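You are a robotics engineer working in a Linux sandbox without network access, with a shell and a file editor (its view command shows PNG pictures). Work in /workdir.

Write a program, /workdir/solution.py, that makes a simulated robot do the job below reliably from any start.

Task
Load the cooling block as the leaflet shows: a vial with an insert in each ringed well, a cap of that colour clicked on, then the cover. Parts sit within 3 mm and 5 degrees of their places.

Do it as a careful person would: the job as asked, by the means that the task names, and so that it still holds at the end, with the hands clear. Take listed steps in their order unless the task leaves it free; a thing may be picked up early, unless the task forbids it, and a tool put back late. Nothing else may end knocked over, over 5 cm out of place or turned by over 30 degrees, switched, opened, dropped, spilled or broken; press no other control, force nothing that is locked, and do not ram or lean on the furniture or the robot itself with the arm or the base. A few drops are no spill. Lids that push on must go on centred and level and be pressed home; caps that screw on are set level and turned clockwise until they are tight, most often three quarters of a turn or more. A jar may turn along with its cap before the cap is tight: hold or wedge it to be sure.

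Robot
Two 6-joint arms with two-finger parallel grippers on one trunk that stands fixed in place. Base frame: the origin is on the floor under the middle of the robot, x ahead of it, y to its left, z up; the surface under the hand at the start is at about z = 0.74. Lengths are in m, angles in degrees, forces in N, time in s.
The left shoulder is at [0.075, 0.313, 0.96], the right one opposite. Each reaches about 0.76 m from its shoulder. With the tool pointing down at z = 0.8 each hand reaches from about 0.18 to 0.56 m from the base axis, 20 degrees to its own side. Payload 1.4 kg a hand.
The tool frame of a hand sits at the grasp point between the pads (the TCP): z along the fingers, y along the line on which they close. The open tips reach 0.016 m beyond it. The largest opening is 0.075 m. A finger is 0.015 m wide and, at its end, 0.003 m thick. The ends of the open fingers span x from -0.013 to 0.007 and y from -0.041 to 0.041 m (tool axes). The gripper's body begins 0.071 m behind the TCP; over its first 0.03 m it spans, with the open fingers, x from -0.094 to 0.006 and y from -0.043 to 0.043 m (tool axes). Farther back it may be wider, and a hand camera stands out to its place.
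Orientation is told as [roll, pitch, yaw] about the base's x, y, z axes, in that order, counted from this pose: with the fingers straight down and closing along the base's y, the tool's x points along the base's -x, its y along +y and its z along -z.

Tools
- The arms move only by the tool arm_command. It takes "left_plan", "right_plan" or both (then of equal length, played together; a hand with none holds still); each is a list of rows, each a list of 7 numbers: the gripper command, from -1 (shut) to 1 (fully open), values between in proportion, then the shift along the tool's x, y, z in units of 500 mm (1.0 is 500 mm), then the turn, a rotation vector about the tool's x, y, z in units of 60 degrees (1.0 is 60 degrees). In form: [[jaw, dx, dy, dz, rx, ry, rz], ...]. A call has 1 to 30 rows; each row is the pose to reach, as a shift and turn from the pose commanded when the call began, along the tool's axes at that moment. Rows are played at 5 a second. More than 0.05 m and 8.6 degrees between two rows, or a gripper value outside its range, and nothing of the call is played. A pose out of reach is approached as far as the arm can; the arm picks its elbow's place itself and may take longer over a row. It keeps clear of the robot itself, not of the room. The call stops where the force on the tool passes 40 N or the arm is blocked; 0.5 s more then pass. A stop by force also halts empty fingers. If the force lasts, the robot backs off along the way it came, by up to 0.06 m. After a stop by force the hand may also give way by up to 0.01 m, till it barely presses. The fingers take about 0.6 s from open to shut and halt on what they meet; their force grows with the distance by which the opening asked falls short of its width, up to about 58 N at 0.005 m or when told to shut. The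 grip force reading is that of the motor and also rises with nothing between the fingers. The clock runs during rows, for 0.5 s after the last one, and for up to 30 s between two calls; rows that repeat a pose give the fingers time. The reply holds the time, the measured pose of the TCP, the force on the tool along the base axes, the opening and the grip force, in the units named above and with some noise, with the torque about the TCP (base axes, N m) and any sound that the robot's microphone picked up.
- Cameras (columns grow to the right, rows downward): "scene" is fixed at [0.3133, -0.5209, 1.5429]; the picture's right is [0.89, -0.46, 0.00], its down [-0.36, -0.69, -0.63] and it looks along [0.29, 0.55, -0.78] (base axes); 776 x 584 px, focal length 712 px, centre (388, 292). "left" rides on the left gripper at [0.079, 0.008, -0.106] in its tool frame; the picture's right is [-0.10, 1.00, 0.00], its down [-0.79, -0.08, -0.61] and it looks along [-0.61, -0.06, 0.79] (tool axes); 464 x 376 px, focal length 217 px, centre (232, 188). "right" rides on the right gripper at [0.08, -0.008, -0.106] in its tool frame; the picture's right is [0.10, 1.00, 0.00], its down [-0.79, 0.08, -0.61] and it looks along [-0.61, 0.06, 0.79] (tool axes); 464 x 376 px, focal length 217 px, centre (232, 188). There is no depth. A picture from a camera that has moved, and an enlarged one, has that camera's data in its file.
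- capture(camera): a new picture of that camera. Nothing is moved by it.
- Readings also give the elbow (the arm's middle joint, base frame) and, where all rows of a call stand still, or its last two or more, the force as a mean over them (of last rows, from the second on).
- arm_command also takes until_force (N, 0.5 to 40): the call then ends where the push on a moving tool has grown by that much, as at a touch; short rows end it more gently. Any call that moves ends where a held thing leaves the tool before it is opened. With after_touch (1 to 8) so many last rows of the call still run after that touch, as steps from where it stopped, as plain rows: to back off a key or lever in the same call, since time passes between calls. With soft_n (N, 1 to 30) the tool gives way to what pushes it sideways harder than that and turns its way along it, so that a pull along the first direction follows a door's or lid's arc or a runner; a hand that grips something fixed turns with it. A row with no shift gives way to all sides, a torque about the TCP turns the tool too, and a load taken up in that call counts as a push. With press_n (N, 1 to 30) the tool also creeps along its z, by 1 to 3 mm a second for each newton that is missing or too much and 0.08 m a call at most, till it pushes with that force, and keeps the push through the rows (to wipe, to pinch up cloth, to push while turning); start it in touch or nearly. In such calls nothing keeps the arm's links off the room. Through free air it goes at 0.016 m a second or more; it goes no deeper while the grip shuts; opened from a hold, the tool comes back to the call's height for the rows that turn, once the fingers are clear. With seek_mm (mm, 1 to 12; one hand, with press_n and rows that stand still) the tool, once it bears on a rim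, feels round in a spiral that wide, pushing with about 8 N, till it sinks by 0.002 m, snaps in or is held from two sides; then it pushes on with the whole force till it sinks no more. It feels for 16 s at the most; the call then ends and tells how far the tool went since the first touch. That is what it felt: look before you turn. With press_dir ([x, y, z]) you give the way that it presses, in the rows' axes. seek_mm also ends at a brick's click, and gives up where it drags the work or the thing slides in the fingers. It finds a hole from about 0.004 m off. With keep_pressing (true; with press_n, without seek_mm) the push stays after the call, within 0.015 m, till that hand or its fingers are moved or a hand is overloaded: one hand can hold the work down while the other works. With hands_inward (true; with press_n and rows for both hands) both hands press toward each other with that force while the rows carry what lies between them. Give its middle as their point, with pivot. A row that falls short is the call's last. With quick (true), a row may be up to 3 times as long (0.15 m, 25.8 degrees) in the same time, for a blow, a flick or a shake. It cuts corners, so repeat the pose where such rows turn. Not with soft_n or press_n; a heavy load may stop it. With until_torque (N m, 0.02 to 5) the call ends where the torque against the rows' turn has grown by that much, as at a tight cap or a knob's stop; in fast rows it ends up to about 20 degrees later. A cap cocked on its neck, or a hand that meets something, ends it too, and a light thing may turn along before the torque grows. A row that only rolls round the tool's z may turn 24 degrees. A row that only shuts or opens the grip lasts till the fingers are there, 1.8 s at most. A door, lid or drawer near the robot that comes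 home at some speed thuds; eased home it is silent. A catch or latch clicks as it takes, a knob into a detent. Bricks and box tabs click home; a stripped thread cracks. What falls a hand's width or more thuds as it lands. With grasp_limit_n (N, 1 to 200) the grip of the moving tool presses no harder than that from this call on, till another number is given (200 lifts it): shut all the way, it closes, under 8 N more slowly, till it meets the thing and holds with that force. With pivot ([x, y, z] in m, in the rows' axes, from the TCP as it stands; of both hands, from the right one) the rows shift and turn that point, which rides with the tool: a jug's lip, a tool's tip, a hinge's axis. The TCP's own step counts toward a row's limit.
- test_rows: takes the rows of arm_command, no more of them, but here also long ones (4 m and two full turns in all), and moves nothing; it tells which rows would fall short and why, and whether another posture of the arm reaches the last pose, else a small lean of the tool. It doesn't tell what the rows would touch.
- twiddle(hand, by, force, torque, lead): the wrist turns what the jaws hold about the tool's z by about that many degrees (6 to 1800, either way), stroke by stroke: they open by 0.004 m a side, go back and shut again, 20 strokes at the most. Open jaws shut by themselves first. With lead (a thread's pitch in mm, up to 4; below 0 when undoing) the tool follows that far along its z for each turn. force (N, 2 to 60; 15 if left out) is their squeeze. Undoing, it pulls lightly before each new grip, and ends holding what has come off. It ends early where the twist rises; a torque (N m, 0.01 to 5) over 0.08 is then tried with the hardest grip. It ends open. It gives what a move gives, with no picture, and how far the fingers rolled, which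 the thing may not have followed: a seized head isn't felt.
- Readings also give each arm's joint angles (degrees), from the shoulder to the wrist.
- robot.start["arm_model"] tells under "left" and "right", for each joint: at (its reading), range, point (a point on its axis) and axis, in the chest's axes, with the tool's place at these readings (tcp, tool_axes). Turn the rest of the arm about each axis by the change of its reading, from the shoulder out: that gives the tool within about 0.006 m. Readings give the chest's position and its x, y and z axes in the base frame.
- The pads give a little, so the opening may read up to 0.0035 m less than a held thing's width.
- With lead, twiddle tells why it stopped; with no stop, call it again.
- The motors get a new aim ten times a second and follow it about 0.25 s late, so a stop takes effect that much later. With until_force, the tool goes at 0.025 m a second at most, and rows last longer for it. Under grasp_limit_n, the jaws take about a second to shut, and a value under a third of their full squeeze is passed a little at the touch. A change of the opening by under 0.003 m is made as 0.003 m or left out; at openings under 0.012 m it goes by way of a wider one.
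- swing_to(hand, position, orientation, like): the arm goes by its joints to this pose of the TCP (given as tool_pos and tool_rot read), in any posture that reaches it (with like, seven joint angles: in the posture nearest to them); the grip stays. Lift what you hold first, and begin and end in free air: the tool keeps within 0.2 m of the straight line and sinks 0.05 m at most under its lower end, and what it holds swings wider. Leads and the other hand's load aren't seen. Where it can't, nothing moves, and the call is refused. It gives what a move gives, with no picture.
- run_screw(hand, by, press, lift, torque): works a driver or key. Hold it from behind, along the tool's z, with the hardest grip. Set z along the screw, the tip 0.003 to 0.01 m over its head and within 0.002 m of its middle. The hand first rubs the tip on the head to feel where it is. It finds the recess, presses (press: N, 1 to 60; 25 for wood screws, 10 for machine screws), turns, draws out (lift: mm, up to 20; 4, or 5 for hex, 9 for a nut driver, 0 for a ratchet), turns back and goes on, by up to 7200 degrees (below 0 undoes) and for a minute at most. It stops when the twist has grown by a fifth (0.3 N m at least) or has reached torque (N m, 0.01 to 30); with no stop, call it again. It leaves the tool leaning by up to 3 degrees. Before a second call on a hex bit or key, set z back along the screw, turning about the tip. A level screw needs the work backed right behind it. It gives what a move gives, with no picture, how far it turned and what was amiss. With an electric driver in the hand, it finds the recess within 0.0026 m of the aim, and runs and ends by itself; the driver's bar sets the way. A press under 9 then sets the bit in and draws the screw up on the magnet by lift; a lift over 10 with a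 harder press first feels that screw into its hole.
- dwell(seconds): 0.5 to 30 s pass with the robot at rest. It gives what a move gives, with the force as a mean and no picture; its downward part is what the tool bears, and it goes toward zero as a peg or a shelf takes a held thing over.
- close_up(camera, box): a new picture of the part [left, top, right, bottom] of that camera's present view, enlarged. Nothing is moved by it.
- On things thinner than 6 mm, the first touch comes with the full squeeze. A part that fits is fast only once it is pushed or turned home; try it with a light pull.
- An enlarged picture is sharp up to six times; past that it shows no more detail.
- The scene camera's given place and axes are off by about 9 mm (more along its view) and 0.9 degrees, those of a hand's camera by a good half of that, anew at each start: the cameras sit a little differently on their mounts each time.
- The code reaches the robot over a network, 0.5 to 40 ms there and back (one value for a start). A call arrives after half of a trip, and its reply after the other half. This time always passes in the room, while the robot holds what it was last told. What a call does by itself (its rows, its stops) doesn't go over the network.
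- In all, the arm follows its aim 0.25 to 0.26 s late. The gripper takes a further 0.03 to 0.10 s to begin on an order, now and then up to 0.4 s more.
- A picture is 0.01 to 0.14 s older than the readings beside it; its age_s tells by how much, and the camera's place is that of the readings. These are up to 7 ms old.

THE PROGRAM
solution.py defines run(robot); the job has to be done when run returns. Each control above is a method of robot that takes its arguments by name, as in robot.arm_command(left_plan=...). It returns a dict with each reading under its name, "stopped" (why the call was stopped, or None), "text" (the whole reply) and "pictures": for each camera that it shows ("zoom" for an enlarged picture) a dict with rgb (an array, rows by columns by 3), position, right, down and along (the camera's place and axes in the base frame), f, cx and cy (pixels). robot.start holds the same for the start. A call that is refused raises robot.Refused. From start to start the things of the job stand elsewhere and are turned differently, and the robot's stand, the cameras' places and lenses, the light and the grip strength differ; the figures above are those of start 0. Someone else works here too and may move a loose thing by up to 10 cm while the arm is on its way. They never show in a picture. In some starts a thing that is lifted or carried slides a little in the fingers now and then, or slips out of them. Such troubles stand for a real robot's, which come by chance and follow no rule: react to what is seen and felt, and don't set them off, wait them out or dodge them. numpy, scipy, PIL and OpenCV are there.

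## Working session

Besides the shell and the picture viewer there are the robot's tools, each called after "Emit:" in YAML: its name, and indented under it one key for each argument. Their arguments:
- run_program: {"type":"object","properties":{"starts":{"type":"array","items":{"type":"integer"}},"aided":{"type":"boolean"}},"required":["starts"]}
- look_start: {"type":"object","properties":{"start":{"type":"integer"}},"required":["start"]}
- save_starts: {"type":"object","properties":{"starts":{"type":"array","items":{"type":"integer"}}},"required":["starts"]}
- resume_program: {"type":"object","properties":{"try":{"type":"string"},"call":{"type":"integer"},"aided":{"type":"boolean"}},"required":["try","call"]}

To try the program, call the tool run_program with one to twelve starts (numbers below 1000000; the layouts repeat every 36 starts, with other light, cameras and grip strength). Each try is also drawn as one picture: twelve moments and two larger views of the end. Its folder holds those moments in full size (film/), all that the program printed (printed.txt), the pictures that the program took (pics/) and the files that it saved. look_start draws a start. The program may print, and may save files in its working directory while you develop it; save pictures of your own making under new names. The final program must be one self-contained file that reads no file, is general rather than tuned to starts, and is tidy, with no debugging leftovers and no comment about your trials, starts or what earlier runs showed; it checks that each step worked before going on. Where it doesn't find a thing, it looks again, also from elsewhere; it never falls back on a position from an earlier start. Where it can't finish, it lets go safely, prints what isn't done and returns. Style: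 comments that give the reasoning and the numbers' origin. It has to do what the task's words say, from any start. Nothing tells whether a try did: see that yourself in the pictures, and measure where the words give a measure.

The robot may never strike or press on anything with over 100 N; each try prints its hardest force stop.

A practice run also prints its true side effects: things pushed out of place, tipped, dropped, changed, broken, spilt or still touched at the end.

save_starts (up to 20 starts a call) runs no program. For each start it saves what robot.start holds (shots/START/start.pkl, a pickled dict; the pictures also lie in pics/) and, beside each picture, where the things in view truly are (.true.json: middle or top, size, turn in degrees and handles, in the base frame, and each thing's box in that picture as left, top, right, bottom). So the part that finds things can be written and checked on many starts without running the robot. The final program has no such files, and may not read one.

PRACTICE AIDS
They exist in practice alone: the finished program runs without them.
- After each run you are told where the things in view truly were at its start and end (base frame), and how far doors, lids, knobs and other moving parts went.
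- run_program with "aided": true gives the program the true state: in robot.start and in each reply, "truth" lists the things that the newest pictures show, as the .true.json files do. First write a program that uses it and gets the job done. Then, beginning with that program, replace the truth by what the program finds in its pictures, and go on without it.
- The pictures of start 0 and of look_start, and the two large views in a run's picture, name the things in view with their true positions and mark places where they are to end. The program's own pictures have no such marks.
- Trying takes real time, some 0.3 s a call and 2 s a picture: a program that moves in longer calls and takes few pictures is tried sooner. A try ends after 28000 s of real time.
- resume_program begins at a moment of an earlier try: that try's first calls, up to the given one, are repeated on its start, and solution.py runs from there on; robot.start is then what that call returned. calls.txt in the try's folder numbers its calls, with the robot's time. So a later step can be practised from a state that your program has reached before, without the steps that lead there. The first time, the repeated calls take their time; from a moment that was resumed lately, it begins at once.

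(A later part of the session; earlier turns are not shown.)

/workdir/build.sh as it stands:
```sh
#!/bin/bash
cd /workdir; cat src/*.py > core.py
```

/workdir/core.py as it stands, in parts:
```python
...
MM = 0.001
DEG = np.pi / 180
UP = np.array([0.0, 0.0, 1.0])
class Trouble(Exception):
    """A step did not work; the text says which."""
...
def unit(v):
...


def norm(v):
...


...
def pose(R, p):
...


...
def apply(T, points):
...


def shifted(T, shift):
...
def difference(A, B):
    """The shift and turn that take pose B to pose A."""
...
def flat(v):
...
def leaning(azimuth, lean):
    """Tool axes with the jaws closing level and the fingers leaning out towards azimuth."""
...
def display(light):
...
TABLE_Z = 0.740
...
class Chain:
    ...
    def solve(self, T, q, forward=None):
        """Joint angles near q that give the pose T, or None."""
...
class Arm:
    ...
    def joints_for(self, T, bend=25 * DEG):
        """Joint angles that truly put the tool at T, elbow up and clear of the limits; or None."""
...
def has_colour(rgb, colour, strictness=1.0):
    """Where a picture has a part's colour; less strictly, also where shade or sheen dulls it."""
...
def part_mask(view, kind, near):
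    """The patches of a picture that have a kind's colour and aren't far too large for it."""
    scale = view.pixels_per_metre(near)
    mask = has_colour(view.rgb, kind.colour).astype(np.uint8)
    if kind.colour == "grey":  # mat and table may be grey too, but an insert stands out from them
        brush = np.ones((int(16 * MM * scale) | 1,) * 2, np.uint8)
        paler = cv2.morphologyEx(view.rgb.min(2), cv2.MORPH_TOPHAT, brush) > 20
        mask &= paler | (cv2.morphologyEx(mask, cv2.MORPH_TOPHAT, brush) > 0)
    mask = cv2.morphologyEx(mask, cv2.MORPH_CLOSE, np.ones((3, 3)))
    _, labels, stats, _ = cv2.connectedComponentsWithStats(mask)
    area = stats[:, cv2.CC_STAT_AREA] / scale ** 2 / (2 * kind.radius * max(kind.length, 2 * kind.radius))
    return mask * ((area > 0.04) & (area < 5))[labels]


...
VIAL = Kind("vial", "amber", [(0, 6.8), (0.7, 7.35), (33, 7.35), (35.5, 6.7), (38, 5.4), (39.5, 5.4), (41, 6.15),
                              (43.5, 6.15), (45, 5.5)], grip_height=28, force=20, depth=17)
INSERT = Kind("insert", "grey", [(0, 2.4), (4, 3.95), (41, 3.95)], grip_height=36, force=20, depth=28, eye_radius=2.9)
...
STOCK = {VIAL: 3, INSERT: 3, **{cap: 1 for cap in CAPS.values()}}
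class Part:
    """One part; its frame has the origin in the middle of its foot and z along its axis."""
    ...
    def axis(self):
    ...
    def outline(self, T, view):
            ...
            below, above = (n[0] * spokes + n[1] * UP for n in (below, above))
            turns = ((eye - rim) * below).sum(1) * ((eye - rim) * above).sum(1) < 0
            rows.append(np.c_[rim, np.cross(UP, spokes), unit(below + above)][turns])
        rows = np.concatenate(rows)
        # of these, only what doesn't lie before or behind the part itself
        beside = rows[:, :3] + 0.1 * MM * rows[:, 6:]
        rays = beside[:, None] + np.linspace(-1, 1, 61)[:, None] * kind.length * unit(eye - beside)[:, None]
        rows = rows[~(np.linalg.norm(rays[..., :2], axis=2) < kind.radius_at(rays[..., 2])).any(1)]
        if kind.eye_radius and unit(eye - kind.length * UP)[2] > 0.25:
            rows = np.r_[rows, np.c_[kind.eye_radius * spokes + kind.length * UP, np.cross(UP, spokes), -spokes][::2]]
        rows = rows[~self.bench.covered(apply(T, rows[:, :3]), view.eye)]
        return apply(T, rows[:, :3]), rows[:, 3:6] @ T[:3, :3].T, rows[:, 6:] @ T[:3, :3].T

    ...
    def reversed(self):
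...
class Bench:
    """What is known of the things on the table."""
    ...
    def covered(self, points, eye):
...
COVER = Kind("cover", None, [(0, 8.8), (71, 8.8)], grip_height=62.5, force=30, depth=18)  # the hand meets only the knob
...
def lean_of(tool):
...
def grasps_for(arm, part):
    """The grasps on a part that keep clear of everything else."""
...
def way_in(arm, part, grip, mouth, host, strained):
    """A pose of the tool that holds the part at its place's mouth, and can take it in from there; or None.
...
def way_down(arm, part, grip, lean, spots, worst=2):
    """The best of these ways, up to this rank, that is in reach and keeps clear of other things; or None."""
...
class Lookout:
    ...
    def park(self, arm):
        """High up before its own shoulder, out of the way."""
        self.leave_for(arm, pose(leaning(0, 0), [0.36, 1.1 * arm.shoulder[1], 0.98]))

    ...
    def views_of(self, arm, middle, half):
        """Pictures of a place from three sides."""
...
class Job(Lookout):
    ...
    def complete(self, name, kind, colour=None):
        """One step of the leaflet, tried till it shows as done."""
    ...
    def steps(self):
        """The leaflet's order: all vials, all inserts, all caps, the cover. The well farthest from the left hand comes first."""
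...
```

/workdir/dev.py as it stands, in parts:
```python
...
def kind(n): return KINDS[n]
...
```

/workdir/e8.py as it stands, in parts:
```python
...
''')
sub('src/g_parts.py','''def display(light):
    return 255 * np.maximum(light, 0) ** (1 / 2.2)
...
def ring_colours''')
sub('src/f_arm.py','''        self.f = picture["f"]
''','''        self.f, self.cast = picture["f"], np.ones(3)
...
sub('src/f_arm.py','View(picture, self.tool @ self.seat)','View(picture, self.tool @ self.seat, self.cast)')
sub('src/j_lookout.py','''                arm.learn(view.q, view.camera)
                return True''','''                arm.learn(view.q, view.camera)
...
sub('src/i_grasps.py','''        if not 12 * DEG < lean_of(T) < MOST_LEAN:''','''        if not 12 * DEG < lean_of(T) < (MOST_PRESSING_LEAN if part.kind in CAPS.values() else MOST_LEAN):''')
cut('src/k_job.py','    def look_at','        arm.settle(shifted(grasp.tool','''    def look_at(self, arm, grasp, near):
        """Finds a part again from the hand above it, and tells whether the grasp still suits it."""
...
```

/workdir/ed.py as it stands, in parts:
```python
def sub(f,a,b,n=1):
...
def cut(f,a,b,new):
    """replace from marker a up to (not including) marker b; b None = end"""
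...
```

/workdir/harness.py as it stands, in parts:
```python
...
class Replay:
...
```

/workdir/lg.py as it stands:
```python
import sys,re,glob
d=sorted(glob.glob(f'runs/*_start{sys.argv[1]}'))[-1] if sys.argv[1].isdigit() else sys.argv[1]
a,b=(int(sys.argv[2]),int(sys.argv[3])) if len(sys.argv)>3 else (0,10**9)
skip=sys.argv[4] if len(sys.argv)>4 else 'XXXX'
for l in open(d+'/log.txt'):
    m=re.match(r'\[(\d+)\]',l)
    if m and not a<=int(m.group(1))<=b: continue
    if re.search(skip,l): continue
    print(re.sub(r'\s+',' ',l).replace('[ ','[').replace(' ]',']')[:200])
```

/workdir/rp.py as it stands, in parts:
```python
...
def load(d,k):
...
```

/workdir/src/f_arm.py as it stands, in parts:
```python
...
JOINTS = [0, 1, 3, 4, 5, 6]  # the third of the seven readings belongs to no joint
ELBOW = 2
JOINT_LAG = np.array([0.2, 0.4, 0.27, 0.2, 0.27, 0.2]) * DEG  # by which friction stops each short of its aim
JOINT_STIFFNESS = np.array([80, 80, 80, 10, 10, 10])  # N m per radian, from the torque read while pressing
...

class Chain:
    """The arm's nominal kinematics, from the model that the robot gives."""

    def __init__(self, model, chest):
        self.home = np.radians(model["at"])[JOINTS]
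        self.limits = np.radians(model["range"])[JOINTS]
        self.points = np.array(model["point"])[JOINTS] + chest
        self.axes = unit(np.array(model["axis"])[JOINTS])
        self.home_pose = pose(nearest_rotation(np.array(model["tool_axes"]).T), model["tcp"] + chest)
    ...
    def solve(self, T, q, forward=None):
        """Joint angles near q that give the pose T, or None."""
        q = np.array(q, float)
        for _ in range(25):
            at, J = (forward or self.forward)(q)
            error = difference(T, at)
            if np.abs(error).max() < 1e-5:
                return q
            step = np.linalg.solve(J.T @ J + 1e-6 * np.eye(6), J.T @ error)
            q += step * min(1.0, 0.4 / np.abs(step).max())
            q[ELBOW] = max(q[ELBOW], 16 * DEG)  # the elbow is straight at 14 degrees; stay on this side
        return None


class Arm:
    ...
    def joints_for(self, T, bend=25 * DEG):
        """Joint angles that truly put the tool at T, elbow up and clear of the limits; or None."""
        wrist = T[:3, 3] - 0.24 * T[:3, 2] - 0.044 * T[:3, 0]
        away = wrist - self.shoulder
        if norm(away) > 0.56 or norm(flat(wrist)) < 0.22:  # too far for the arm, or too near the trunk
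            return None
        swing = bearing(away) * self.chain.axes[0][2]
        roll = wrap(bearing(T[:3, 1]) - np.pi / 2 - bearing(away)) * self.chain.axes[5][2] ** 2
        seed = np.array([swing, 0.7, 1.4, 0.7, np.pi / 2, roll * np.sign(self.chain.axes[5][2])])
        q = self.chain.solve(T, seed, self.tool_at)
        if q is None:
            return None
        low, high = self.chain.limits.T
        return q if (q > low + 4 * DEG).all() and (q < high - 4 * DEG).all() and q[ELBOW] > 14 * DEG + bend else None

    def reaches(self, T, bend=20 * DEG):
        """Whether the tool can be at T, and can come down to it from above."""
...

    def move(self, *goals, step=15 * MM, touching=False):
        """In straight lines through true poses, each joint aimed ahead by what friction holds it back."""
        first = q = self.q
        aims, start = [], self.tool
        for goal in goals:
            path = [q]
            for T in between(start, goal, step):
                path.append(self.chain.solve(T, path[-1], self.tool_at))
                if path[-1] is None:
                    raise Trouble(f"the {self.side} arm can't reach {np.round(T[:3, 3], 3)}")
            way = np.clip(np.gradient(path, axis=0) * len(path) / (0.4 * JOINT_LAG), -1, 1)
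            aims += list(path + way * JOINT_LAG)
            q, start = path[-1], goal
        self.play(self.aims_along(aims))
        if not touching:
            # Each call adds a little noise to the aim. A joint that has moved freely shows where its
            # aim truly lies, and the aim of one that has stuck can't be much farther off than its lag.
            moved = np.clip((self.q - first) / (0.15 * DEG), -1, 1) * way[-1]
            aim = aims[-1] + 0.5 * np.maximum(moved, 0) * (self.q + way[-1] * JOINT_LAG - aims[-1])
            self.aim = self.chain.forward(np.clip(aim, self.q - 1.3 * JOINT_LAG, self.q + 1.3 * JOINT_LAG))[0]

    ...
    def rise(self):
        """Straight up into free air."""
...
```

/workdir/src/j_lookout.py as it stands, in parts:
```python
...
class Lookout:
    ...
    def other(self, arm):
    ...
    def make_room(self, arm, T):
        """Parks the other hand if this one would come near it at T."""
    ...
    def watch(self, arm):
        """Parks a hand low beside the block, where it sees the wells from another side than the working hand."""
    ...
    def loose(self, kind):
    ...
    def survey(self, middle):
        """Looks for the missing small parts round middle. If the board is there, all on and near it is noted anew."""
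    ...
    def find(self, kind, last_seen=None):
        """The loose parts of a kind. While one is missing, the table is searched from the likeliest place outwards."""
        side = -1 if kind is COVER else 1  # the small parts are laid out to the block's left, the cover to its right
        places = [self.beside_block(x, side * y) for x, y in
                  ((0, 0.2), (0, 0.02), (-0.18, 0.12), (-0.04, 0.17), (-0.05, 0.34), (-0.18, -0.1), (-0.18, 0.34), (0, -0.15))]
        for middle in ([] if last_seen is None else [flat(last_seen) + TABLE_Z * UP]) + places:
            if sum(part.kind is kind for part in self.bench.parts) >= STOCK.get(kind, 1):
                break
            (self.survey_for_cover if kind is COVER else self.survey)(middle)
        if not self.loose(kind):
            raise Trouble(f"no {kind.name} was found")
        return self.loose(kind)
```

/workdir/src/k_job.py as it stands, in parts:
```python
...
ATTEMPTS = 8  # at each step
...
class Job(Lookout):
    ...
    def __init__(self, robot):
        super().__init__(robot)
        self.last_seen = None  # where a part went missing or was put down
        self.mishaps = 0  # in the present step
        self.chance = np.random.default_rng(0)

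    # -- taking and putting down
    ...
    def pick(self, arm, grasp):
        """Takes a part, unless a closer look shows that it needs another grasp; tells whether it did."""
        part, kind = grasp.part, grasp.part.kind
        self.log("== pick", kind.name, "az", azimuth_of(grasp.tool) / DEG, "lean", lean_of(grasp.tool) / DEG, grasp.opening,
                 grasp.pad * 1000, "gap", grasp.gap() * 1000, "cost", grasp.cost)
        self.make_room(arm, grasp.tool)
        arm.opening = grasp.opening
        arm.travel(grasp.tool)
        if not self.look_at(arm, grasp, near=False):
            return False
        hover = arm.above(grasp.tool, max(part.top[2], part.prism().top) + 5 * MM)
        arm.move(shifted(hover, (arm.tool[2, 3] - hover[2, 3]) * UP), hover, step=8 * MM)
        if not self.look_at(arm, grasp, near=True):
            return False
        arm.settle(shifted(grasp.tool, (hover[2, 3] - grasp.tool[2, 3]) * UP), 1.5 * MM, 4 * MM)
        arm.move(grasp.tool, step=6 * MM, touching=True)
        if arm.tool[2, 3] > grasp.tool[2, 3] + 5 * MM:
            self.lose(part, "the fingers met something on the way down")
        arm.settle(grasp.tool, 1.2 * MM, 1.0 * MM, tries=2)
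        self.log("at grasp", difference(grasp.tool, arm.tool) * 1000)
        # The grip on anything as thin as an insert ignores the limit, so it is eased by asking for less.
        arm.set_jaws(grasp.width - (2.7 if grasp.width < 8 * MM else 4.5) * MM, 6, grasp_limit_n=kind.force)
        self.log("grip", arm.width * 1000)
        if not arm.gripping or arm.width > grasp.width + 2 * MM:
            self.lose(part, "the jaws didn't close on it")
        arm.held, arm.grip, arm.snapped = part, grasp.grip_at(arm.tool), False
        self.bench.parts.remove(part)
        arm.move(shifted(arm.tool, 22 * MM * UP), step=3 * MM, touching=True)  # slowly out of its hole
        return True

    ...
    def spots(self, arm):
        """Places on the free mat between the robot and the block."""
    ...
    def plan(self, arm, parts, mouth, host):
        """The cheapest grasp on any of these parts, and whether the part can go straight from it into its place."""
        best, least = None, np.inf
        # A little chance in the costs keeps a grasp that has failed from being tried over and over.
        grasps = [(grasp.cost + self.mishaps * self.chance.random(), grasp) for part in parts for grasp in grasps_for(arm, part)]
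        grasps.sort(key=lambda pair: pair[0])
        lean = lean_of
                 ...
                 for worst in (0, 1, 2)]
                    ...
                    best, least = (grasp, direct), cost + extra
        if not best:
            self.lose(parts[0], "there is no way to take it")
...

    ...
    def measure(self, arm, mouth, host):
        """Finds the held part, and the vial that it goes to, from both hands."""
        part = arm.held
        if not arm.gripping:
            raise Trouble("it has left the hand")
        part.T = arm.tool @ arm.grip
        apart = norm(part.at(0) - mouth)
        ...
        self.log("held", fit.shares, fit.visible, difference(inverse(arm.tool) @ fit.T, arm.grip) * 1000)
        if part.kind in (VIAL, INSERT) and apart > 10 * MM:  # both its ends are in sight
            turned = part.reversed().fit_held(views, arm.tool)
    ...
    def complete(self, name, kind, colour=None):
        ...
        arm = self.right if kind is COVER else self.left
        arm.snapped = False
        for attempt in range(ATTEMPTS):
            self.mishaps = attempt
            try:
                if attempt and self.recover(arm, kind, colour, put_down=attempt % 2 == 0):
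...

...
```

View /workdir/v/m.png

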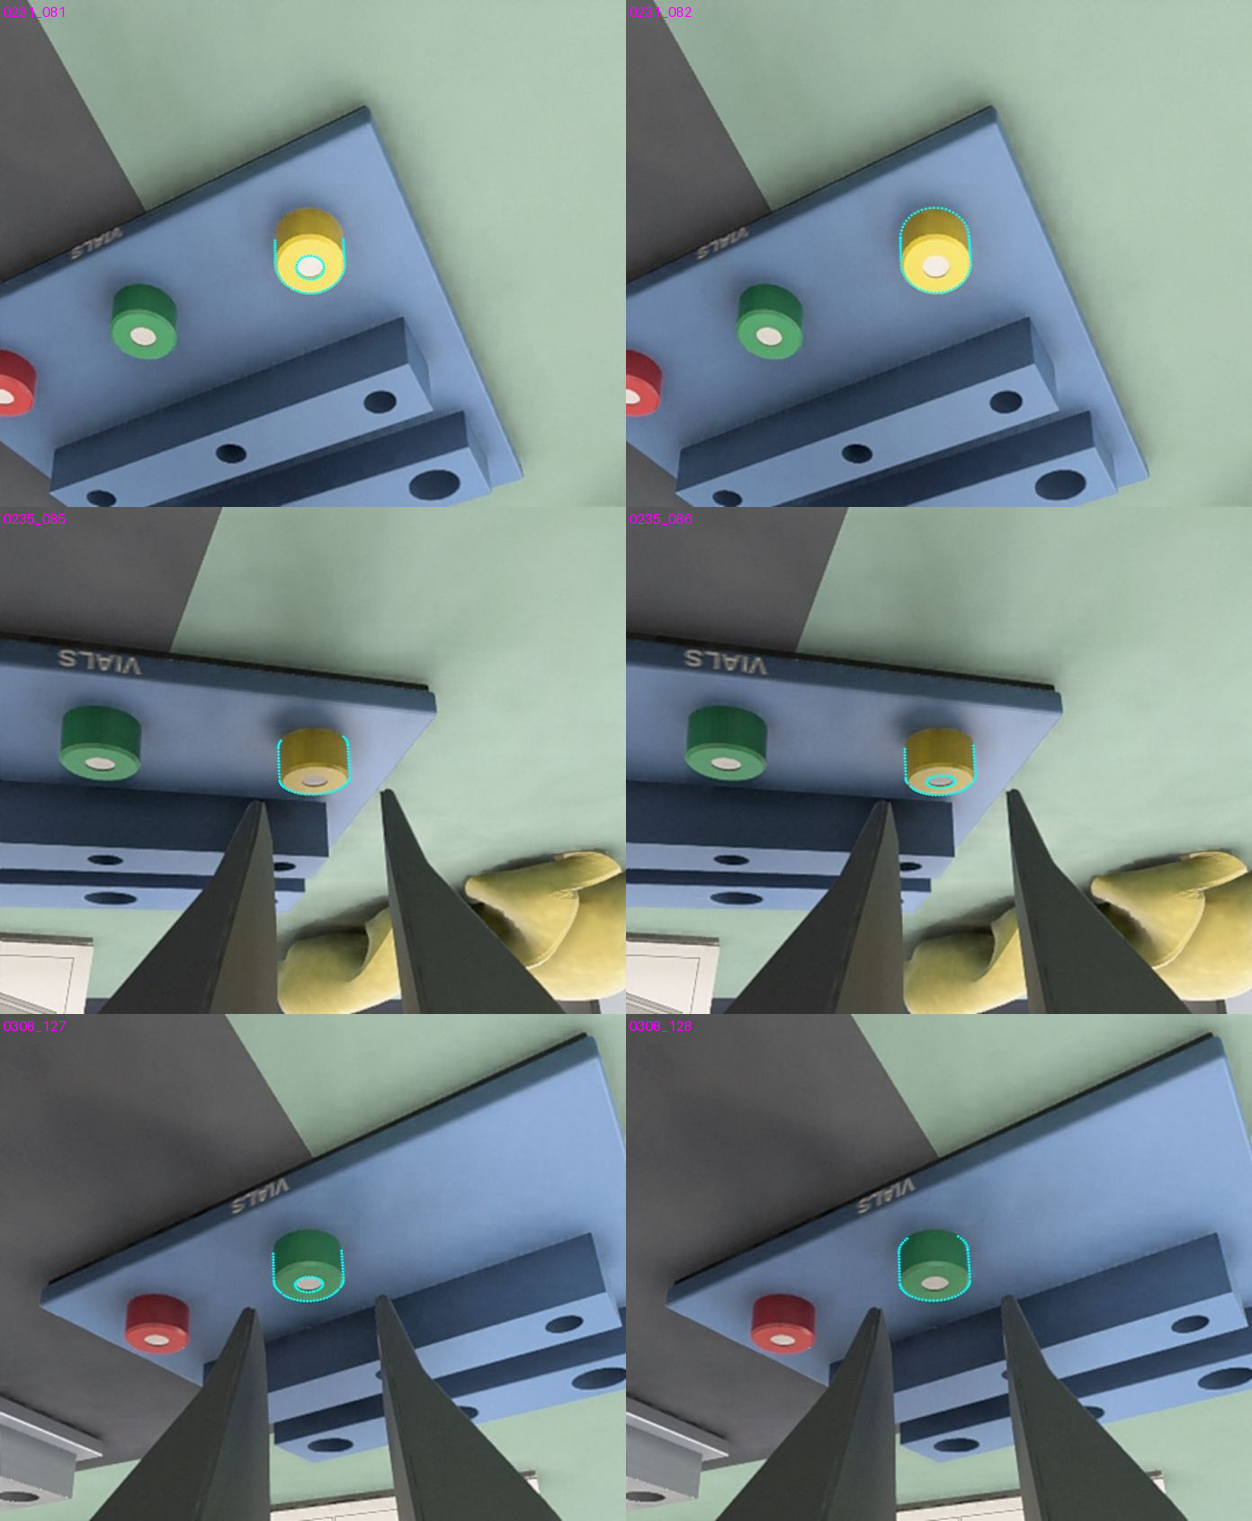

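```bash
cd /workdir && cat t21.py rp.py harness.py ed.py; ls runs/023_start137 | head -30; cat > t23.py <<'E'
import numpy as np,core,rp
from core import *
job,r=rp.load('runs/023_start137',3)
a=job.right
print(np.degrees(a.chain.limits).T)
T=pose(leaning(0,0),[0.36,1.1*a.shoulder[1],0.98])
print(a.joints_for(T,8*DEG))
q=a.chain.solve(T,a.chain.home,a.tool_at); print(np.degrees(q))
print(a.errors)
E
python t23.py
```

```text
"""re-run recorded fits with the present code: shares and shifts against the recorded fit"""
import sys,pickle,core,dev,harness,glob,re
from core import *
np.set_printoptions(precision=2,suppress=True,linewidth=200)
pat=sys.argv[1]
for d in sys.argv[2:]:
    d=sorted(glob.glob(f'runs/*_start{d}'))[-1]
    r=harness.Replay(d); data=pickle.load(open(d+'/fits.pkl','rb')); rows={}
    for it in data:
        p=it['part']; tag=f"{p.kind.name[-3:] if 'cap' in p.kind.name else p.kind.name}/{it['who']}"
        if not re.search(pat,tag): continue
        vs=dev.views_of(r,it); fit=getattr(p,it['name'])(vs,*it['a'],**it['k'])
        rows.setdefault(tag,[]).append((it['n'],it['fit'].share,fit.share,norm(fit.T[:3,3]-it['fit'].T[:3,3])*1000))
    for tag,x in rows.items():
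        x=np.array(x); o=x[np.argsort(x[:,2])[:3]]
        print(d[-9:],tag,len(x),'old %.2f new %.2f'%(np.median(x[:,1]),np.median(x[:,2])),'worst',' '.join('%d:%.2f>%.2f(%.1f)'%tuple(v) for v in o))
"""replay a run offline from a checkpoint: python rp.py RUN CK_STEP n_steps ; dumps registration inputs"""
import sys,glob,pickle,os,copy
import numpy as np
import core,dev,harness
def load(d,k):
    ck=glob.glob(f'{d}/ck_{k}_*.pkl')[0]; job,k0=pickle.load(open(ck,'rb'))
    r=harness.Replay(d); r.n=int(ck.split('_')[-1][:-4]); dev.bind(job,r); return job,r
if __name__=='__main__':
    d=sys.argv[1]; out=[]
    reg=core.register
    for k in map(int,sys.argv[2].split(',')):
        job,r=load(d,k)
        def register(view,block,skip=(),slack=0.004):
            c=reg(view,block,skip,slack)
            v=copy.copy(view); v.light=None
            out.append((r.n,v,block,dict(job.bench.rings),slack,c)); return c
        core.register=register
        try: job.complete(*job.steps()[k])
        except Exception as e: print(k,r.n,repr(e))
    pickle.dump(out,open('v/regs.pkl','wb')); print(len(out))
"""dev only: logs calls, so that a try can be replayed offline"""
import pickle,time,zlib,cv2,numpy as np
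def pack(r):
    if not isinstance(r,dict) or not r.get('pictures'): return r
    r=dict(r); r['pictures']={k:{**p,'rgb':None} for k,p in r['pictures'].items()}; return r
class Logged:
    def __init__(s,robot):
        s._r=robot; s.Refused=robot.Refused; s.start=robot.start; s.log=[]; s.n=0
    def __getattr__(s,name):
        def call(**kw):
            s.n+=1
            try: r=getattr(s._r,name)(**kw)
            except s.Refused as e:
                s.log.append((name,kw,('refused',str(e)))); raise
            s.log.append((name,kw,pack(r))); return r
        return call
    def save(s,extra=None): pickle.dump((s.start,s.log,extra),open('calls.pkl','wb'))
class Refused(Exception): pass
class Replay:
    Refused=Refused
    def __init__(s,d):
        import glob
        s.d=d; s.start,s.log,s.extra=pickle.load(open(d+'/calls.pkl','rb')); s.n=0
        s.files=[f for f in sorted(glob.glob(d+'/pics/*.png'),key=lambda f:int(f.split('/')[-1].split('_')[0])) if not f.split('/')[-1].startswith('000_')]
        s.files=s.files[len(s.files)-sum(len(r.get('pictures') or {}) for _,_,r in s.log if isinstance(r,dict)):]
        k=0; s.index={}
        for i,(n,kw,r) in enumerate(s.log):
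            if isinstance(r,dict) and r.get('pictures'): s.index[i]=s.files[k]; k+=1
    def reply(s,i):
        n,kw,r=s.log[i]
        if isinstance(r,tuple): raise Refused(r[1])
        if i in s.index:
            r=dict(r); r['pictures']={k:{**p,'rgb':cv2.imread(s.index[i])[...,::-1].copy()} for k,p in r['pictures'].items()}
        return r
    def __getattr__(s,name):
        def call(**kw):
            if s.n>=len(s.log) or s.log[s.n][0]!=name: raise EOFError(f'replay diverged at {s.n}: {name}')
            s.n+=1; return s.reply(s.n-1)
        return call
def sub(f,a,b,n=1):
    f='/workdir/'+f
    s=open(f).read(); assert s.count(a)>=1,(f,a); open(f,'w').write(s.replace(a,b,n))
def cut(f,a,b,new):
    """replace from marker a up to (not including) marker b; b None = end"""
    f='/workdir/'+f
    s=open(f).read(); i=s.index(a); j=len(s) if b is None else s.index(b,i+1); open(f,'w').write(s[:i]+new+s[j:])
calls.pkl
calls.txt
ck_0_56.pkl
ck_1_99.pkl
ck_2_134.pkl
ck_3_159.pkl
film
film.png
fits
fits.pkl
log.txt
pics
printed.txt
solution.py
[[-148.  -88.    2.  -88.    2. -118.]
 [ 173.  118.  175.   88.  178.  118.]]
None
[-3.46 23.16 77.23 85.72 89.63 -5.49]
[ 0.01  0.01 -0.03 -0.09  0.    0.01  0.    0.   -0.   -0.01 -0.01 -0.   -0.    0.   -0.    0.   -0.   -0.   -0.03 -0.01 -0.   -0.01]
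```

```bash
cd /workdir && cat > t24.py <<'E'
"""replay a step and capture the arguments of Bench.search; show masks"""
import sys,numpy as np,core,rp,cv2,copy,pickle
from core import *
np.set_printoptions(precision=3,suppress=True,linewidth=200)
job,r=rp.load(sys.argv[1],int(sys.argv[2])); want=sys.argv[3]
orig=Bench.search
class Done(Exception): pass
def search(self,kind,views,middle,half,count):
    if kind.name==want:
        ims=[]
        for v in views:
            m=part_mask(v,kind,middle); im=v.rgb.copy(); im2=im.copy(); im2[m>0]=(255,0,255); ims.append(np.vstack([im,im2]))
        cv2.imwrite('v/m.png',np.hstack(ims)[...,::-1])
        f=Part.fit
        def fit(s,*a,**k):
            x=f(s,*a,**k); print('  fit',s.middle,s.axis[2].round(1),x.shares,x.visible,x.evidence); return x
        Part.fit=fit
        out=orig(self,kind,views,middle,half,count); print([p.middle for p in out]); raise Done
    return orig(self,kind,views,middle,half,count)
Bench.search=search
try: job.complete(*job.steps()[int(sys.argv[2])])
except Done: pass
E
python t24.py runs/023_start137 0 insert
```

```text
  fit [0.521 0.23  0.768] 1.0 [1.    0.891 1.   ] [92 92 92] 256
  fit [0.521 0.275 0.768] 1.0 [0.989 0.935 1.   ] [92 92 93] 263
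[array([0.521, 0.23 , 0.769]), array([0.521, 0.275, 0.769])]
```

View /workdir/v/m.png

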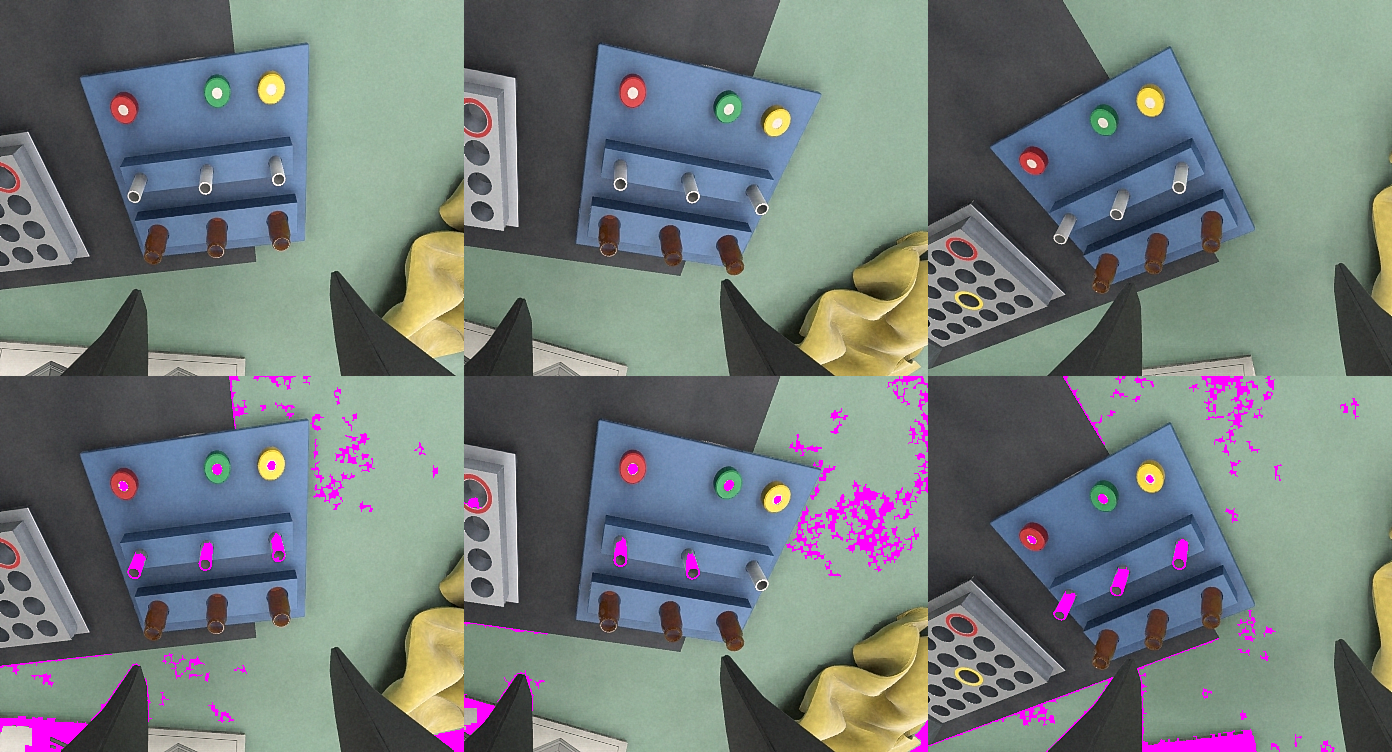

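```bash
cd /workdir && cat > e1.py <<'E'
from ed import *
sub('src/g_parts.py','''    mask = has_colour(view.rgb, kind.colour).astype(np.uint8)
    if kind.colour == "grey":  # mat and table may be grey too, but an insert stands out from them
        brush = np.ones((int(16 * MM * scale) | 1,) * 2, np.uint8)
        paler = cv2.morphologyEx(view.rgb.min(2), cv2.MORPH_TOPHAT, brush) > 20
        mask &= paler | (cv2.morphologyEx(mask, cv2.MORPH_TOPHAT, brush) > 0)
''','''    rgb = display(view.light)
    mask = has_colour(rgb, kind.colour).astype(np.uint8)
    if kind.colour == "grey":  # mat and table are nearly grey too, but an insert is paler or greyer than its ground
        brush = np.ones((int(16 * MM * scale) | 1,) * 2, np.uint8)
        paler, greyer = (cv2.morphologyEx(v, cv2.MORPH_TOPHAT, brush) for v in (rgb.min(2), rgb.min(2) / (rgb.max(2) + 1)))
        mask &= (paler > 20) | (greyer > 0.09)
''')
sub('src/g_parts.py','''        if kind.eye_radius and unit(eye - kind.length * UP)[2] > 0.25:
            rows = np.r_[rows, np.c_[kind.eye_radius * spokes + kind.length * UP, np.cross(UP, spokes), -spokes][::2]]
        rows = rows[~self.bench.covered(apply(T, rows[:, :3]), view.eye)]
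''','''        # the near edge of the hole in its top; on the far side the hole's wall has the part's own colour
        if kind.eye_radius and unit(eye - kind.length * UP)[2] > 0.25:
            rows = np.r_[rows, np.c_[kind.eye_radius * spokes + kind.length * UP, np.cross(UP, spokes), -spokes][spokes @ eye > 0]]
        rows = rows[~self.bench.covered(apply(T, rows[:, :3]) + 1.5 * MM * UP, view.eye)]  # what it rests on doesn't hide it
''')
sub('src/j_lookout.py','pose(leaning(0, 0), [0.36, 1.1 * arm.shoulder[1], 0.98])','pose(leaning(0, 15 * DEG), [0.36, 1.1 * arm.shoulder[1], 0.96])')
E
python e1.py && ./build.sh && python t24.py runs/023_start137 0 insert && cat > t25.py <<'E'
"""reversed evidence on recorded look_at fits"""
import sys,pickle,core,dev,harness,glob,re
from core import *
for d in sys.argv[1:]:
    d=sorted(glob.glob(f'runs/*_start{d}'))[-1]
    r=harness.Replay(d); data=pickle.load(open(d+'/fits.pkl','rb')); rows={}; seen=set()
    for it in data:
        p=it['part']
        if it['who']!='look_at' or p.kind is COVER or it['n'] in seen: continue
        seen.add(it['n'])
        if p.axis[2]<-0.7: p=p.reversed()
        vs=dev.views_of(r,it); f=p.fit(vs,*it['a']); p.T=f.T; g=p.reversed().fit(vs,*it['a'])
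        rows.setdefault(p.kind.name,[]).append('%.2f/%d'%(f.share,g.evidence-f.evidence))
    for k,v in rows.items(): print(d[-9:],k,*v)
E
python t25.py 116 109 107
```

```text
  fit [0.521 0.23  0.768] 1.0 [0.979 0.885 1.   ] [96 96 96] 262
  fit [0.522 0.32  0.768] 1.0 [0.875 0.875 1.   ] [96 96 97] 241
  fit [0.521 0.275 0.768] 1.0 [0.979 0.906 1.   ] [96 96 97] 267
[array([0.521, 0.23 , 0.769]), array([0.522, 0.32 , 0.769]), array([0.521, 0.275, 0.769])]
_start116 vial 0.92/-68 0.92/-74 0.90/-69 0.93/-81 0.90/-64 0.92/-77
_start116 insert 0.97/-19 0.88/-17 0.99/-24 0.99/-21 0.97/-20 0.99/-22
_start116 yellow cap 0.96/-29 0.96/-27 0.98/-29 0.97/-27 0.97/-27 0.95/-29 0.94/-27 0.95/-30 0.96/-27 0.96/-21 0.95/-29 0.98/-29 0.95/-27 0.96/-29 0.95/-17 0.97/-29 0.99/-27
_start116 green cap 0.95/-29 1.00/-27
_start116 red cap 0.94/-32 1.00/-27
_start109 vial 0.88/-55 0.92/-58 0.92/-77 0.95/-75 0.80/-43 0.90/-33 0.99/-100 0.96/-94
_start109 insert 0.98/-20 0.91/-22 0.96/-24 0.90/-22 0.96/-18 0.87/-19
_start109 yellow cap 0.96/-32 0.97/-26 0.96/-24 0.97/-30 0.96/-22
_start109 green cap 0.95/-28 1.00/-28
_start109 red cap 0.93/-28 0.97/-27 0.97/-27 0.32/101 1.00/-28
_start107 vial 0.89/-61 0.90/-71 0.85/-62 0.95/-81 0.92/-121 0.94/-138
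_start107 insert 0.97/-16 0.96/-20 0.95/-24 0.86/-17 0.98/-25 0.92/-17
_start107 yellow cap 1.00/0 0.83/4 0.94/-32 0.98/-24
_start107 green cap 0.93/-30 1.00/-27
_start107 red cap 0.91/-26 1.00/-28
```

```bash
cd /workdir && python lg.py 109 0 10000 'board|error|vial \[|held|at grasp|grip |push|empty' | sed -n '28,60p;100,140p'; grep -n -i 'refus\|no way' runs/023_start109/calls.txt runs/023_start109/printed.txt
```

```text
[118] placed [0.89 0.66] [109 125] [0.5 0.32 0.13 -3.22 -5.28 0.] 
[118] #### step 2 the vial in the red well 71 
[118] == pick vial az -100.8 lean 28.0 0.0247 [1. 0. 13.] gap 6.7 cost 1.3 
[121] look vial True 0.833 [138] [0.51 -0.8 0.12 -0. -0. 26.41] 
[121] reversed -45 
[123] look vial True 0.947 [113] [-0.51 -1.4 1.12 13.91 -2.28 -10.41] 
[123] reversed -35 
[130] set down [328.91 108.17 761.5] az -120.2 lean 28.8 [-0.5 -0.86 0.] 
[136] down [-0.27 1.79 -1.78 0.01 9.57 6.64] 
[150] survey [0.33 0.11 0.74] False [('vial', -0, [0.331, 0.11, 0.746]), ('insert', 1, [0.495, 0.15, 0.769]), ('insert', 1, [0.497, 0.24, 0.768]), ('insert', 1, [0.496, 0.195, 0.769]), ('red cap', 1, 
[150] == pick vial az -119.4 lean -42.0 0.0247 [-4. 0. 14.] gap 8.1 cost 8.2 
[152] look vial False 0.988 [166] [-1.07 -0.17 0.93 0. -0. -11.48] 
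[152] reversed -100 
[154] look vial False 0.958 [166] [0.12 -0.1 -0.08 0. 0. 5.01] 
[154] reversed -94 
[161] TROUBLE the vial in the red well it found no way there; nothing moved 
[170] way in: az -27.6 lean 48.1 
[173] reversed -50 
[189] in after 5 
[190] down [-0.9 -0.17 -8.23] [-0.4 -0.4 0.4] 
[194] placed [0.72 0.63] [124 120] [0.45 0.08 -0.03 0.81 -6.3 0.] 
[194] #### step 3 the insert in the yellow well 129 
[194] == pick insert az -19.0 lean 28.0 0.0179 [1. 0. 13.] gap 21.8 cost 0 
[197] look insert True 0.989 [92] [-0.74 0.41 0.33 -3.46 -4.88 -0.] 
[197] reversed -18 
[199] look insert True 0.869 [107] [-0.24 0.26 0.43 2.99 -6.47 0.] 
[199] reversed -16 
[202] way in: az -28.9 lean 27.8 
[206] reversed -36 
[212] in after 2 
[213] down [0.09 0.77 -26.75] [-0.6 -0.3 0.9] 
[217] insert shows 249.0 
[217] #### step 4 the insert in the green well 146 
[312] #### step 7 the green cap 218 
[312] == pick green cap az -14.4 lean 28.0 0.0256 [3.5 0. 13.] gap 4.2 cost 1.3 
[315] look green cap True 0.779 [77] [1.17 -0.4 -0.06 -4.12 -0.99 0.] 
[315] reversed -6 
[317] look green cap True 0.818 [77] [0.73 -0.53 0.15 -1.16 -1.88 0.] 
[317] reversed -2 
[323] way in: az -34.8 lean 28.1 
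[336] in after 3 
[341] down [-0.1 1.16 -7.67] [-1.7 0.9 -0.3] 
[345] placed [0.9 0.93] [105 105] [-0.27 0.3 0.18 -0.26 -5.38 0.] 
[345] #### step 8 the red cap 241 
[345] == pick red cap az -20.5 lean 28.0 0.0256 [3.5 0. 13.] gap 6.4 cost 1.0 
[348] look red cap True 0.782 [78] [0.49 -0.1 -0.29 -5.63 -2.33 0.] 
[348] reversed 21 
[348] == pick red cap az -20.5 lean 45.0 0.0256 [3.5 0. 13.] gap 6.2 cost 2.4 
[350] look red cap True 0.969 [64] [-0.71 0.21 0.1 -4.02 -12.27 0.] 
[350] reversed -12 
[352] look red cap True 0.975 [40] [3.26 -6.59 -3.45 -3.74 -6.32 -0.01] 
[352] reversed 22 
[352] == pick red cap az -20.6 lean 28.0 0.0256 [3.5 0. 13.] gap 6.0 cost 1.0 
[355] look red cap True 0.746 [71] [0.6 4.74 -2.94 2.69 4.5 -0.] 
[355] reversed -4 
[357] look red cap True 0.835 [79] [-2.54 1.16 -0.04 4.17 4.9 -0.] 
[357] reversed 8 
[360] way in: az -27.6 lean 27.5 
[379] in after 5 
[383] down [-0.34 0.25 -7.98] [-0.9 0.6 2.7] 
[387] placed [0.93 0.96] [105 105] [0.37 0.37 0.18 5.19 -0.41 0.] 
[387] #### step 9 the cover 276 
[387] == pick cover az -11.2 lean 28.0 0.0276 [1. 0. 13.] gap 97.3 cost 0.333 
[389] look cover False 0.861 [495] [-2.36 -0.93 -0.24 -5.75 5.06 -2.42] 
[391] look cover False 0.821 [507] [-0.26 1.94 0.03 -0.9 -0.36 3.85] 
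[401] way in: az 64.7 lean 27.9 
[411] in after 2 
[413] down [-0.5 -0.29 -18.01] [-2.3 -1. -1.4] 
[417] placed [0.86 0.73] [106 106] [-0.03 -0.24 -0.19 3.97 3.37 0.] 
runs/023_start109/printed.txt:1:the vial in the red well: it found no way there; nothing moved
```

```bash
cd /workdir && cat > e2.py <<'E'
from ed import *
sub('src/f_arm.py','''    def move(self, *goals, step=15 * MM, touching=False):''','''    def nearest_joints(self, T, q):
        """Joint angles near q for T; where the arm is too short for it, for T drawn back towards the shoulder."""
        back = unit(flat(self.shoulder - wrist_of(T)))
        for distance in np.arange(0, 80, 2) * MM:
            found = self.chain.solve(shifted(T, distance * back), q, self.tool_at)
            if found is not None and found[ELBOW] > STRAIGHT + 10 * DEG:
                return found
        raise Trouble(f"the {self.side} arm can't reach {np.round(T[:3, 3], 3)}")

    def move(self, *goals, step=15 * MM, touching=False):''')
sub('src/f_arm.py','''                path.append(self.chain.solve(T, path[-1], self.tool_at))
                if path[-1] is None:
                    raise Trouble(f"the {self.side} arm can't reach {np.round(T[:3, 3], 3)}")
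''','''                path.append(self.nearest_joints(T, path[-1]))
''')
sub('src/f_arm.py','''        wrist = T[:3, 3] - 0.24 * T[:3, 2] - 0.044 * T[:3, 0]
        away = wrist - self.shoulder
        if norm(away) > 0.56 or norm(flat(wrist)) < 0.22:''','''        away = wrist_of(T) - self.shoulder
        if norm(away) > 0.56 or norm(flat(wrist_of(T))) < 0.22:''')
sub('src/f_arm.py','q[ELBOW] > 14 * DEG + bend','q[ELBOW] > STRAIGHT + bend')
sub('src/f_arm.py','''            q[ELBOW] = max(q[ELBOW], 16 * DEG)  # the elbow is straight at 14 degrees; stay on this side''','''            q[ELBOW] = max(q[ELBOW], STRAIGHT + 2 * DEG)  # keeps the elbow up''')
sub('src/f_arm.py','''ELBOW = 2
''','''ELBOW, STRAIGHT = 2, 14 * DEG  # its place among the joints, and its reading with the arm stretched
''')
sub('src/f_arm.py','''class Chain:''','''def wrist_of(tool):
    return apply(tool, np.array([-0.044, 0.0, -0.24]))


class Chain:''')
sub('src/k_job.py','''        self.mishaps = 0  # in the present step
        self.chance = np.random.default_rng(0)
''','''        self.tried = []  # the tool's poses for the grasps of the present step
''')
sub('src/k_job.py','''        self.make_room(arm, grasp.tool)
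        arm.opening = grasp.opening''','''        self.tried.append(grasp.tool)
        self.make_room(arm, grasp.tool)
        arm.opening = grasp.opening''')
cut('src/k_job.py','        best, least = None, np.inf','        if not best:','''        def way(grasp, stage):
            if stage < 2:
                return way_in(arm, grasp.part, grasp.grip, mouth, host, strained=stage == 1)
            return way_down(arm, grasp.part, grasp.grip, lean_of(grasp.tool), self.spots(arm), worst=stage - 2)

        grasps = [grasp for part in parts for grasp in grasps_for(arm, part)]
        for grasp in grasps if self.tried else ():  # what has failed once isn't simply tried again
            changes = [difference(T, grasp.tool) for T in self.tried]
            grasp.cost += 2 * sum(norm(change[:3]) < 15 * MM and norm(change[3:]) < 15 * DEG for change in changes)
        grasps.sort(key=lambda grasp: grasp.cost)
        best, least = None, np.inf
        for stage, extra in enumerate((0, 4, 10, 16, 22)):
            for grasp in grasps:
                if grasp.cost + extra >= least:
                    break
                if way(grasp, stage) is not None and arm.reaches(grasp.tool):
                    best, least = (grasp, stage < 2), grasp.cost + extra
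''')
sub('src/k_job.py','''        arm.snapped = False
        for attempt in range(ATTEMPTS):
            self.mishaps = attempt
''','''        arm.snapped, self.tried = False, []
        for attempt in range(ATTEMPTS):
''')
sub('src/k_job.py','''        part = arm.held
        self.watch(self.other(arm))
''','''        part = arm.held
        arm.rise()
        self.watch(self.other(arm))
''')
sub('src/k_job.py','''if part.kind in (VIAL, INSERT) and apart > 10 * MM:''','''if part.kind is not COVER and apart > 10 * MM:''')
sub('src/j_lookout.py','''        """The loose parts of a kind. While one is missing, the table is searched from the likeliest place outwards."""''','''        """The loose parts of a kind. If there is none, the table is searched from the likeliest place outwards."""''')
sub('src/j_lookout.py','''        for middle in ([] if last_seen is None else [flat(last_seen) + TABLE_Z * UP]) + places:
            if sum(part.kind is kind for part in self.bench.parts) >= STOCK.get(kind, 1):
                break
            (self.survey_for_cover if kind is COVER else self.survey)(middle)
''','''        survey = self.survey_for_cover if kind is COVER else self.survey
        if last_seen is not None:
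            survey(flat(last_seen) + TABLE_Z * UP)
        for middle in places:
            if not self.loose(kind):
                survey(middle)
''')
E
python e2.py && ./build.sh && cat t17.py
```

```text
import pickle,sys,time
from core import *
from listing import things
np.set_printoptions(precision=2,suppress=True,linewidth=200)
class R: pass
import os; SGN=int(os.environ.get('SGN',90))
def setup(s):
    r=R(); r.start=pickle.load(open(f'shots/{s}/start.pkl','rb')); job=Job(r); b=job.bench
    T=things(s); get=lambda n:[t for t in T if t['name']==n]
    if not get('vial board') or not get('vial cooling block'): return None
    k=get('vial cooling block')[0]; b.block=pose(turn(UP*k['yaw']*DEG),[*k['centre'][:2],BLOCK_TOP_Z]); b.rings=dict(red=0,yellow=14,green=4); b.wall_x=b.block[0,3]+.095
    k=get('vial board')[0]; b.board=Board(pose(turn(UP*k['yaw']*DEG),[*k['centre'][:2],BOARD_TOP_Z]))
    for t in T:
        n=t['name']; kind={'amber vial':VIAL,'vial insert':INSERT}.get(n) or (CAPS[n.split()[0]] if 'snap' in n else None)
        if kind:
            axis=UP if t['tilt']<20 else heading((t['yaw']+SGN)*DEG)
            c=np.array(t['centre']); c[2]=(0.748+kind.length/2) if t['tilt']<20 else TABLE_Z+kind.radius
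            b.parts.append(Part(kind,axis_frame(axis,c-axis*kind.length/2),b))
        if n=='clear block cover': b.parts.append(Cover(pose(turn(UP*t['yaw']*DEG),np.array(t['centre'])-0.0355*UP),b))
    return job
def simulate(job,name,kind,colour,out):
    arm=job.right if kind is COVER else job.left; b=job.bench
    def pick(arm,g):
        out.append(f"{kind.name[:3]}:sw{wrap(azimuth_of(g.tool)-bearing(g.part.middle-arm.shoulder))/DEG:.0f},l{lean_of(g.tool)/DEG:.0f},g{g.gap()*1000:.1f}"+("SK" if g.skew else "")+("END" if g.ends else ""))
        arm.ln=lean_of(g.tool); arm.held,arm.grip=g.part,g.grip; b.parts.remove(g.part)
    def set_down(arm):
        T=way_down(arm,arm.held,arm.grip,arm.ln,job.spots(arm)); p=arm.held; P=T@arm.grip; a=P[:3,2]
        out.append(f"->down(sw{wrap(azimuth_of(T)-bearing(T[:3,3]-arm.shoulder))/DEG:.0f},l{lean_of(T)/DEG:.0f},az{a[2]:.2f})")
        m=flat(apply(P,p.kind.length/2*UP))
        if kind is COVER: p.T=P
        elif a[2]>.7: p.T=pose(np.eye(3),m+TABLE_Z*UP)
        else: a=unit(flat(a)); p.T=axis_frame(a,m+(TABLE_Z+kind.radius)*UP-a*kind.length/2)
        b.parts.append(p); arm.held=None
    job.pick,job.set_down=pick,set_down; job.find=lambda k,l:job.loose(k)
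    mouth,host=job.place_of(kind,colour)
    job.fetch(arm,kind,mouth,host)
    T=next(T for T in (way_in(arm,arm.held,arm.grip,mouth,host,x) for x in (False,True)) if T is not None)
    out[-1]+=f">{wrap(azimuth_of(T)-bearing(mouth-arm.shoulder))/DEG:.0f},{lean_of(T)/DEG:.0f},b{arm.joints_for(T,0)[2]/DEG-14:.0f}"
    p=arm.held; arm.held=None; p.T=pose(np.eye(3),mouth-{VIAL:.018,INSERT:.0425}.get(kind,.0075)*UP); b.parts.append(p); job.loaded.setdefault(colour,[]).append(p)
if __name__=='__main__':
  for s in map(int,sys.argv[1:]) if len(sys.argv)>1 else range(36):
    job=setup(s)
    if not job: continue
    out=[]; t=time.time()
    for step in job.steps():
        try: simulate(job,*step,out)
        except Exception as e: out.append(f'FAIL {step[0]} {e!r}'); break
    print(s,round(time.time()-t),' '.join(out),flush=True)
```

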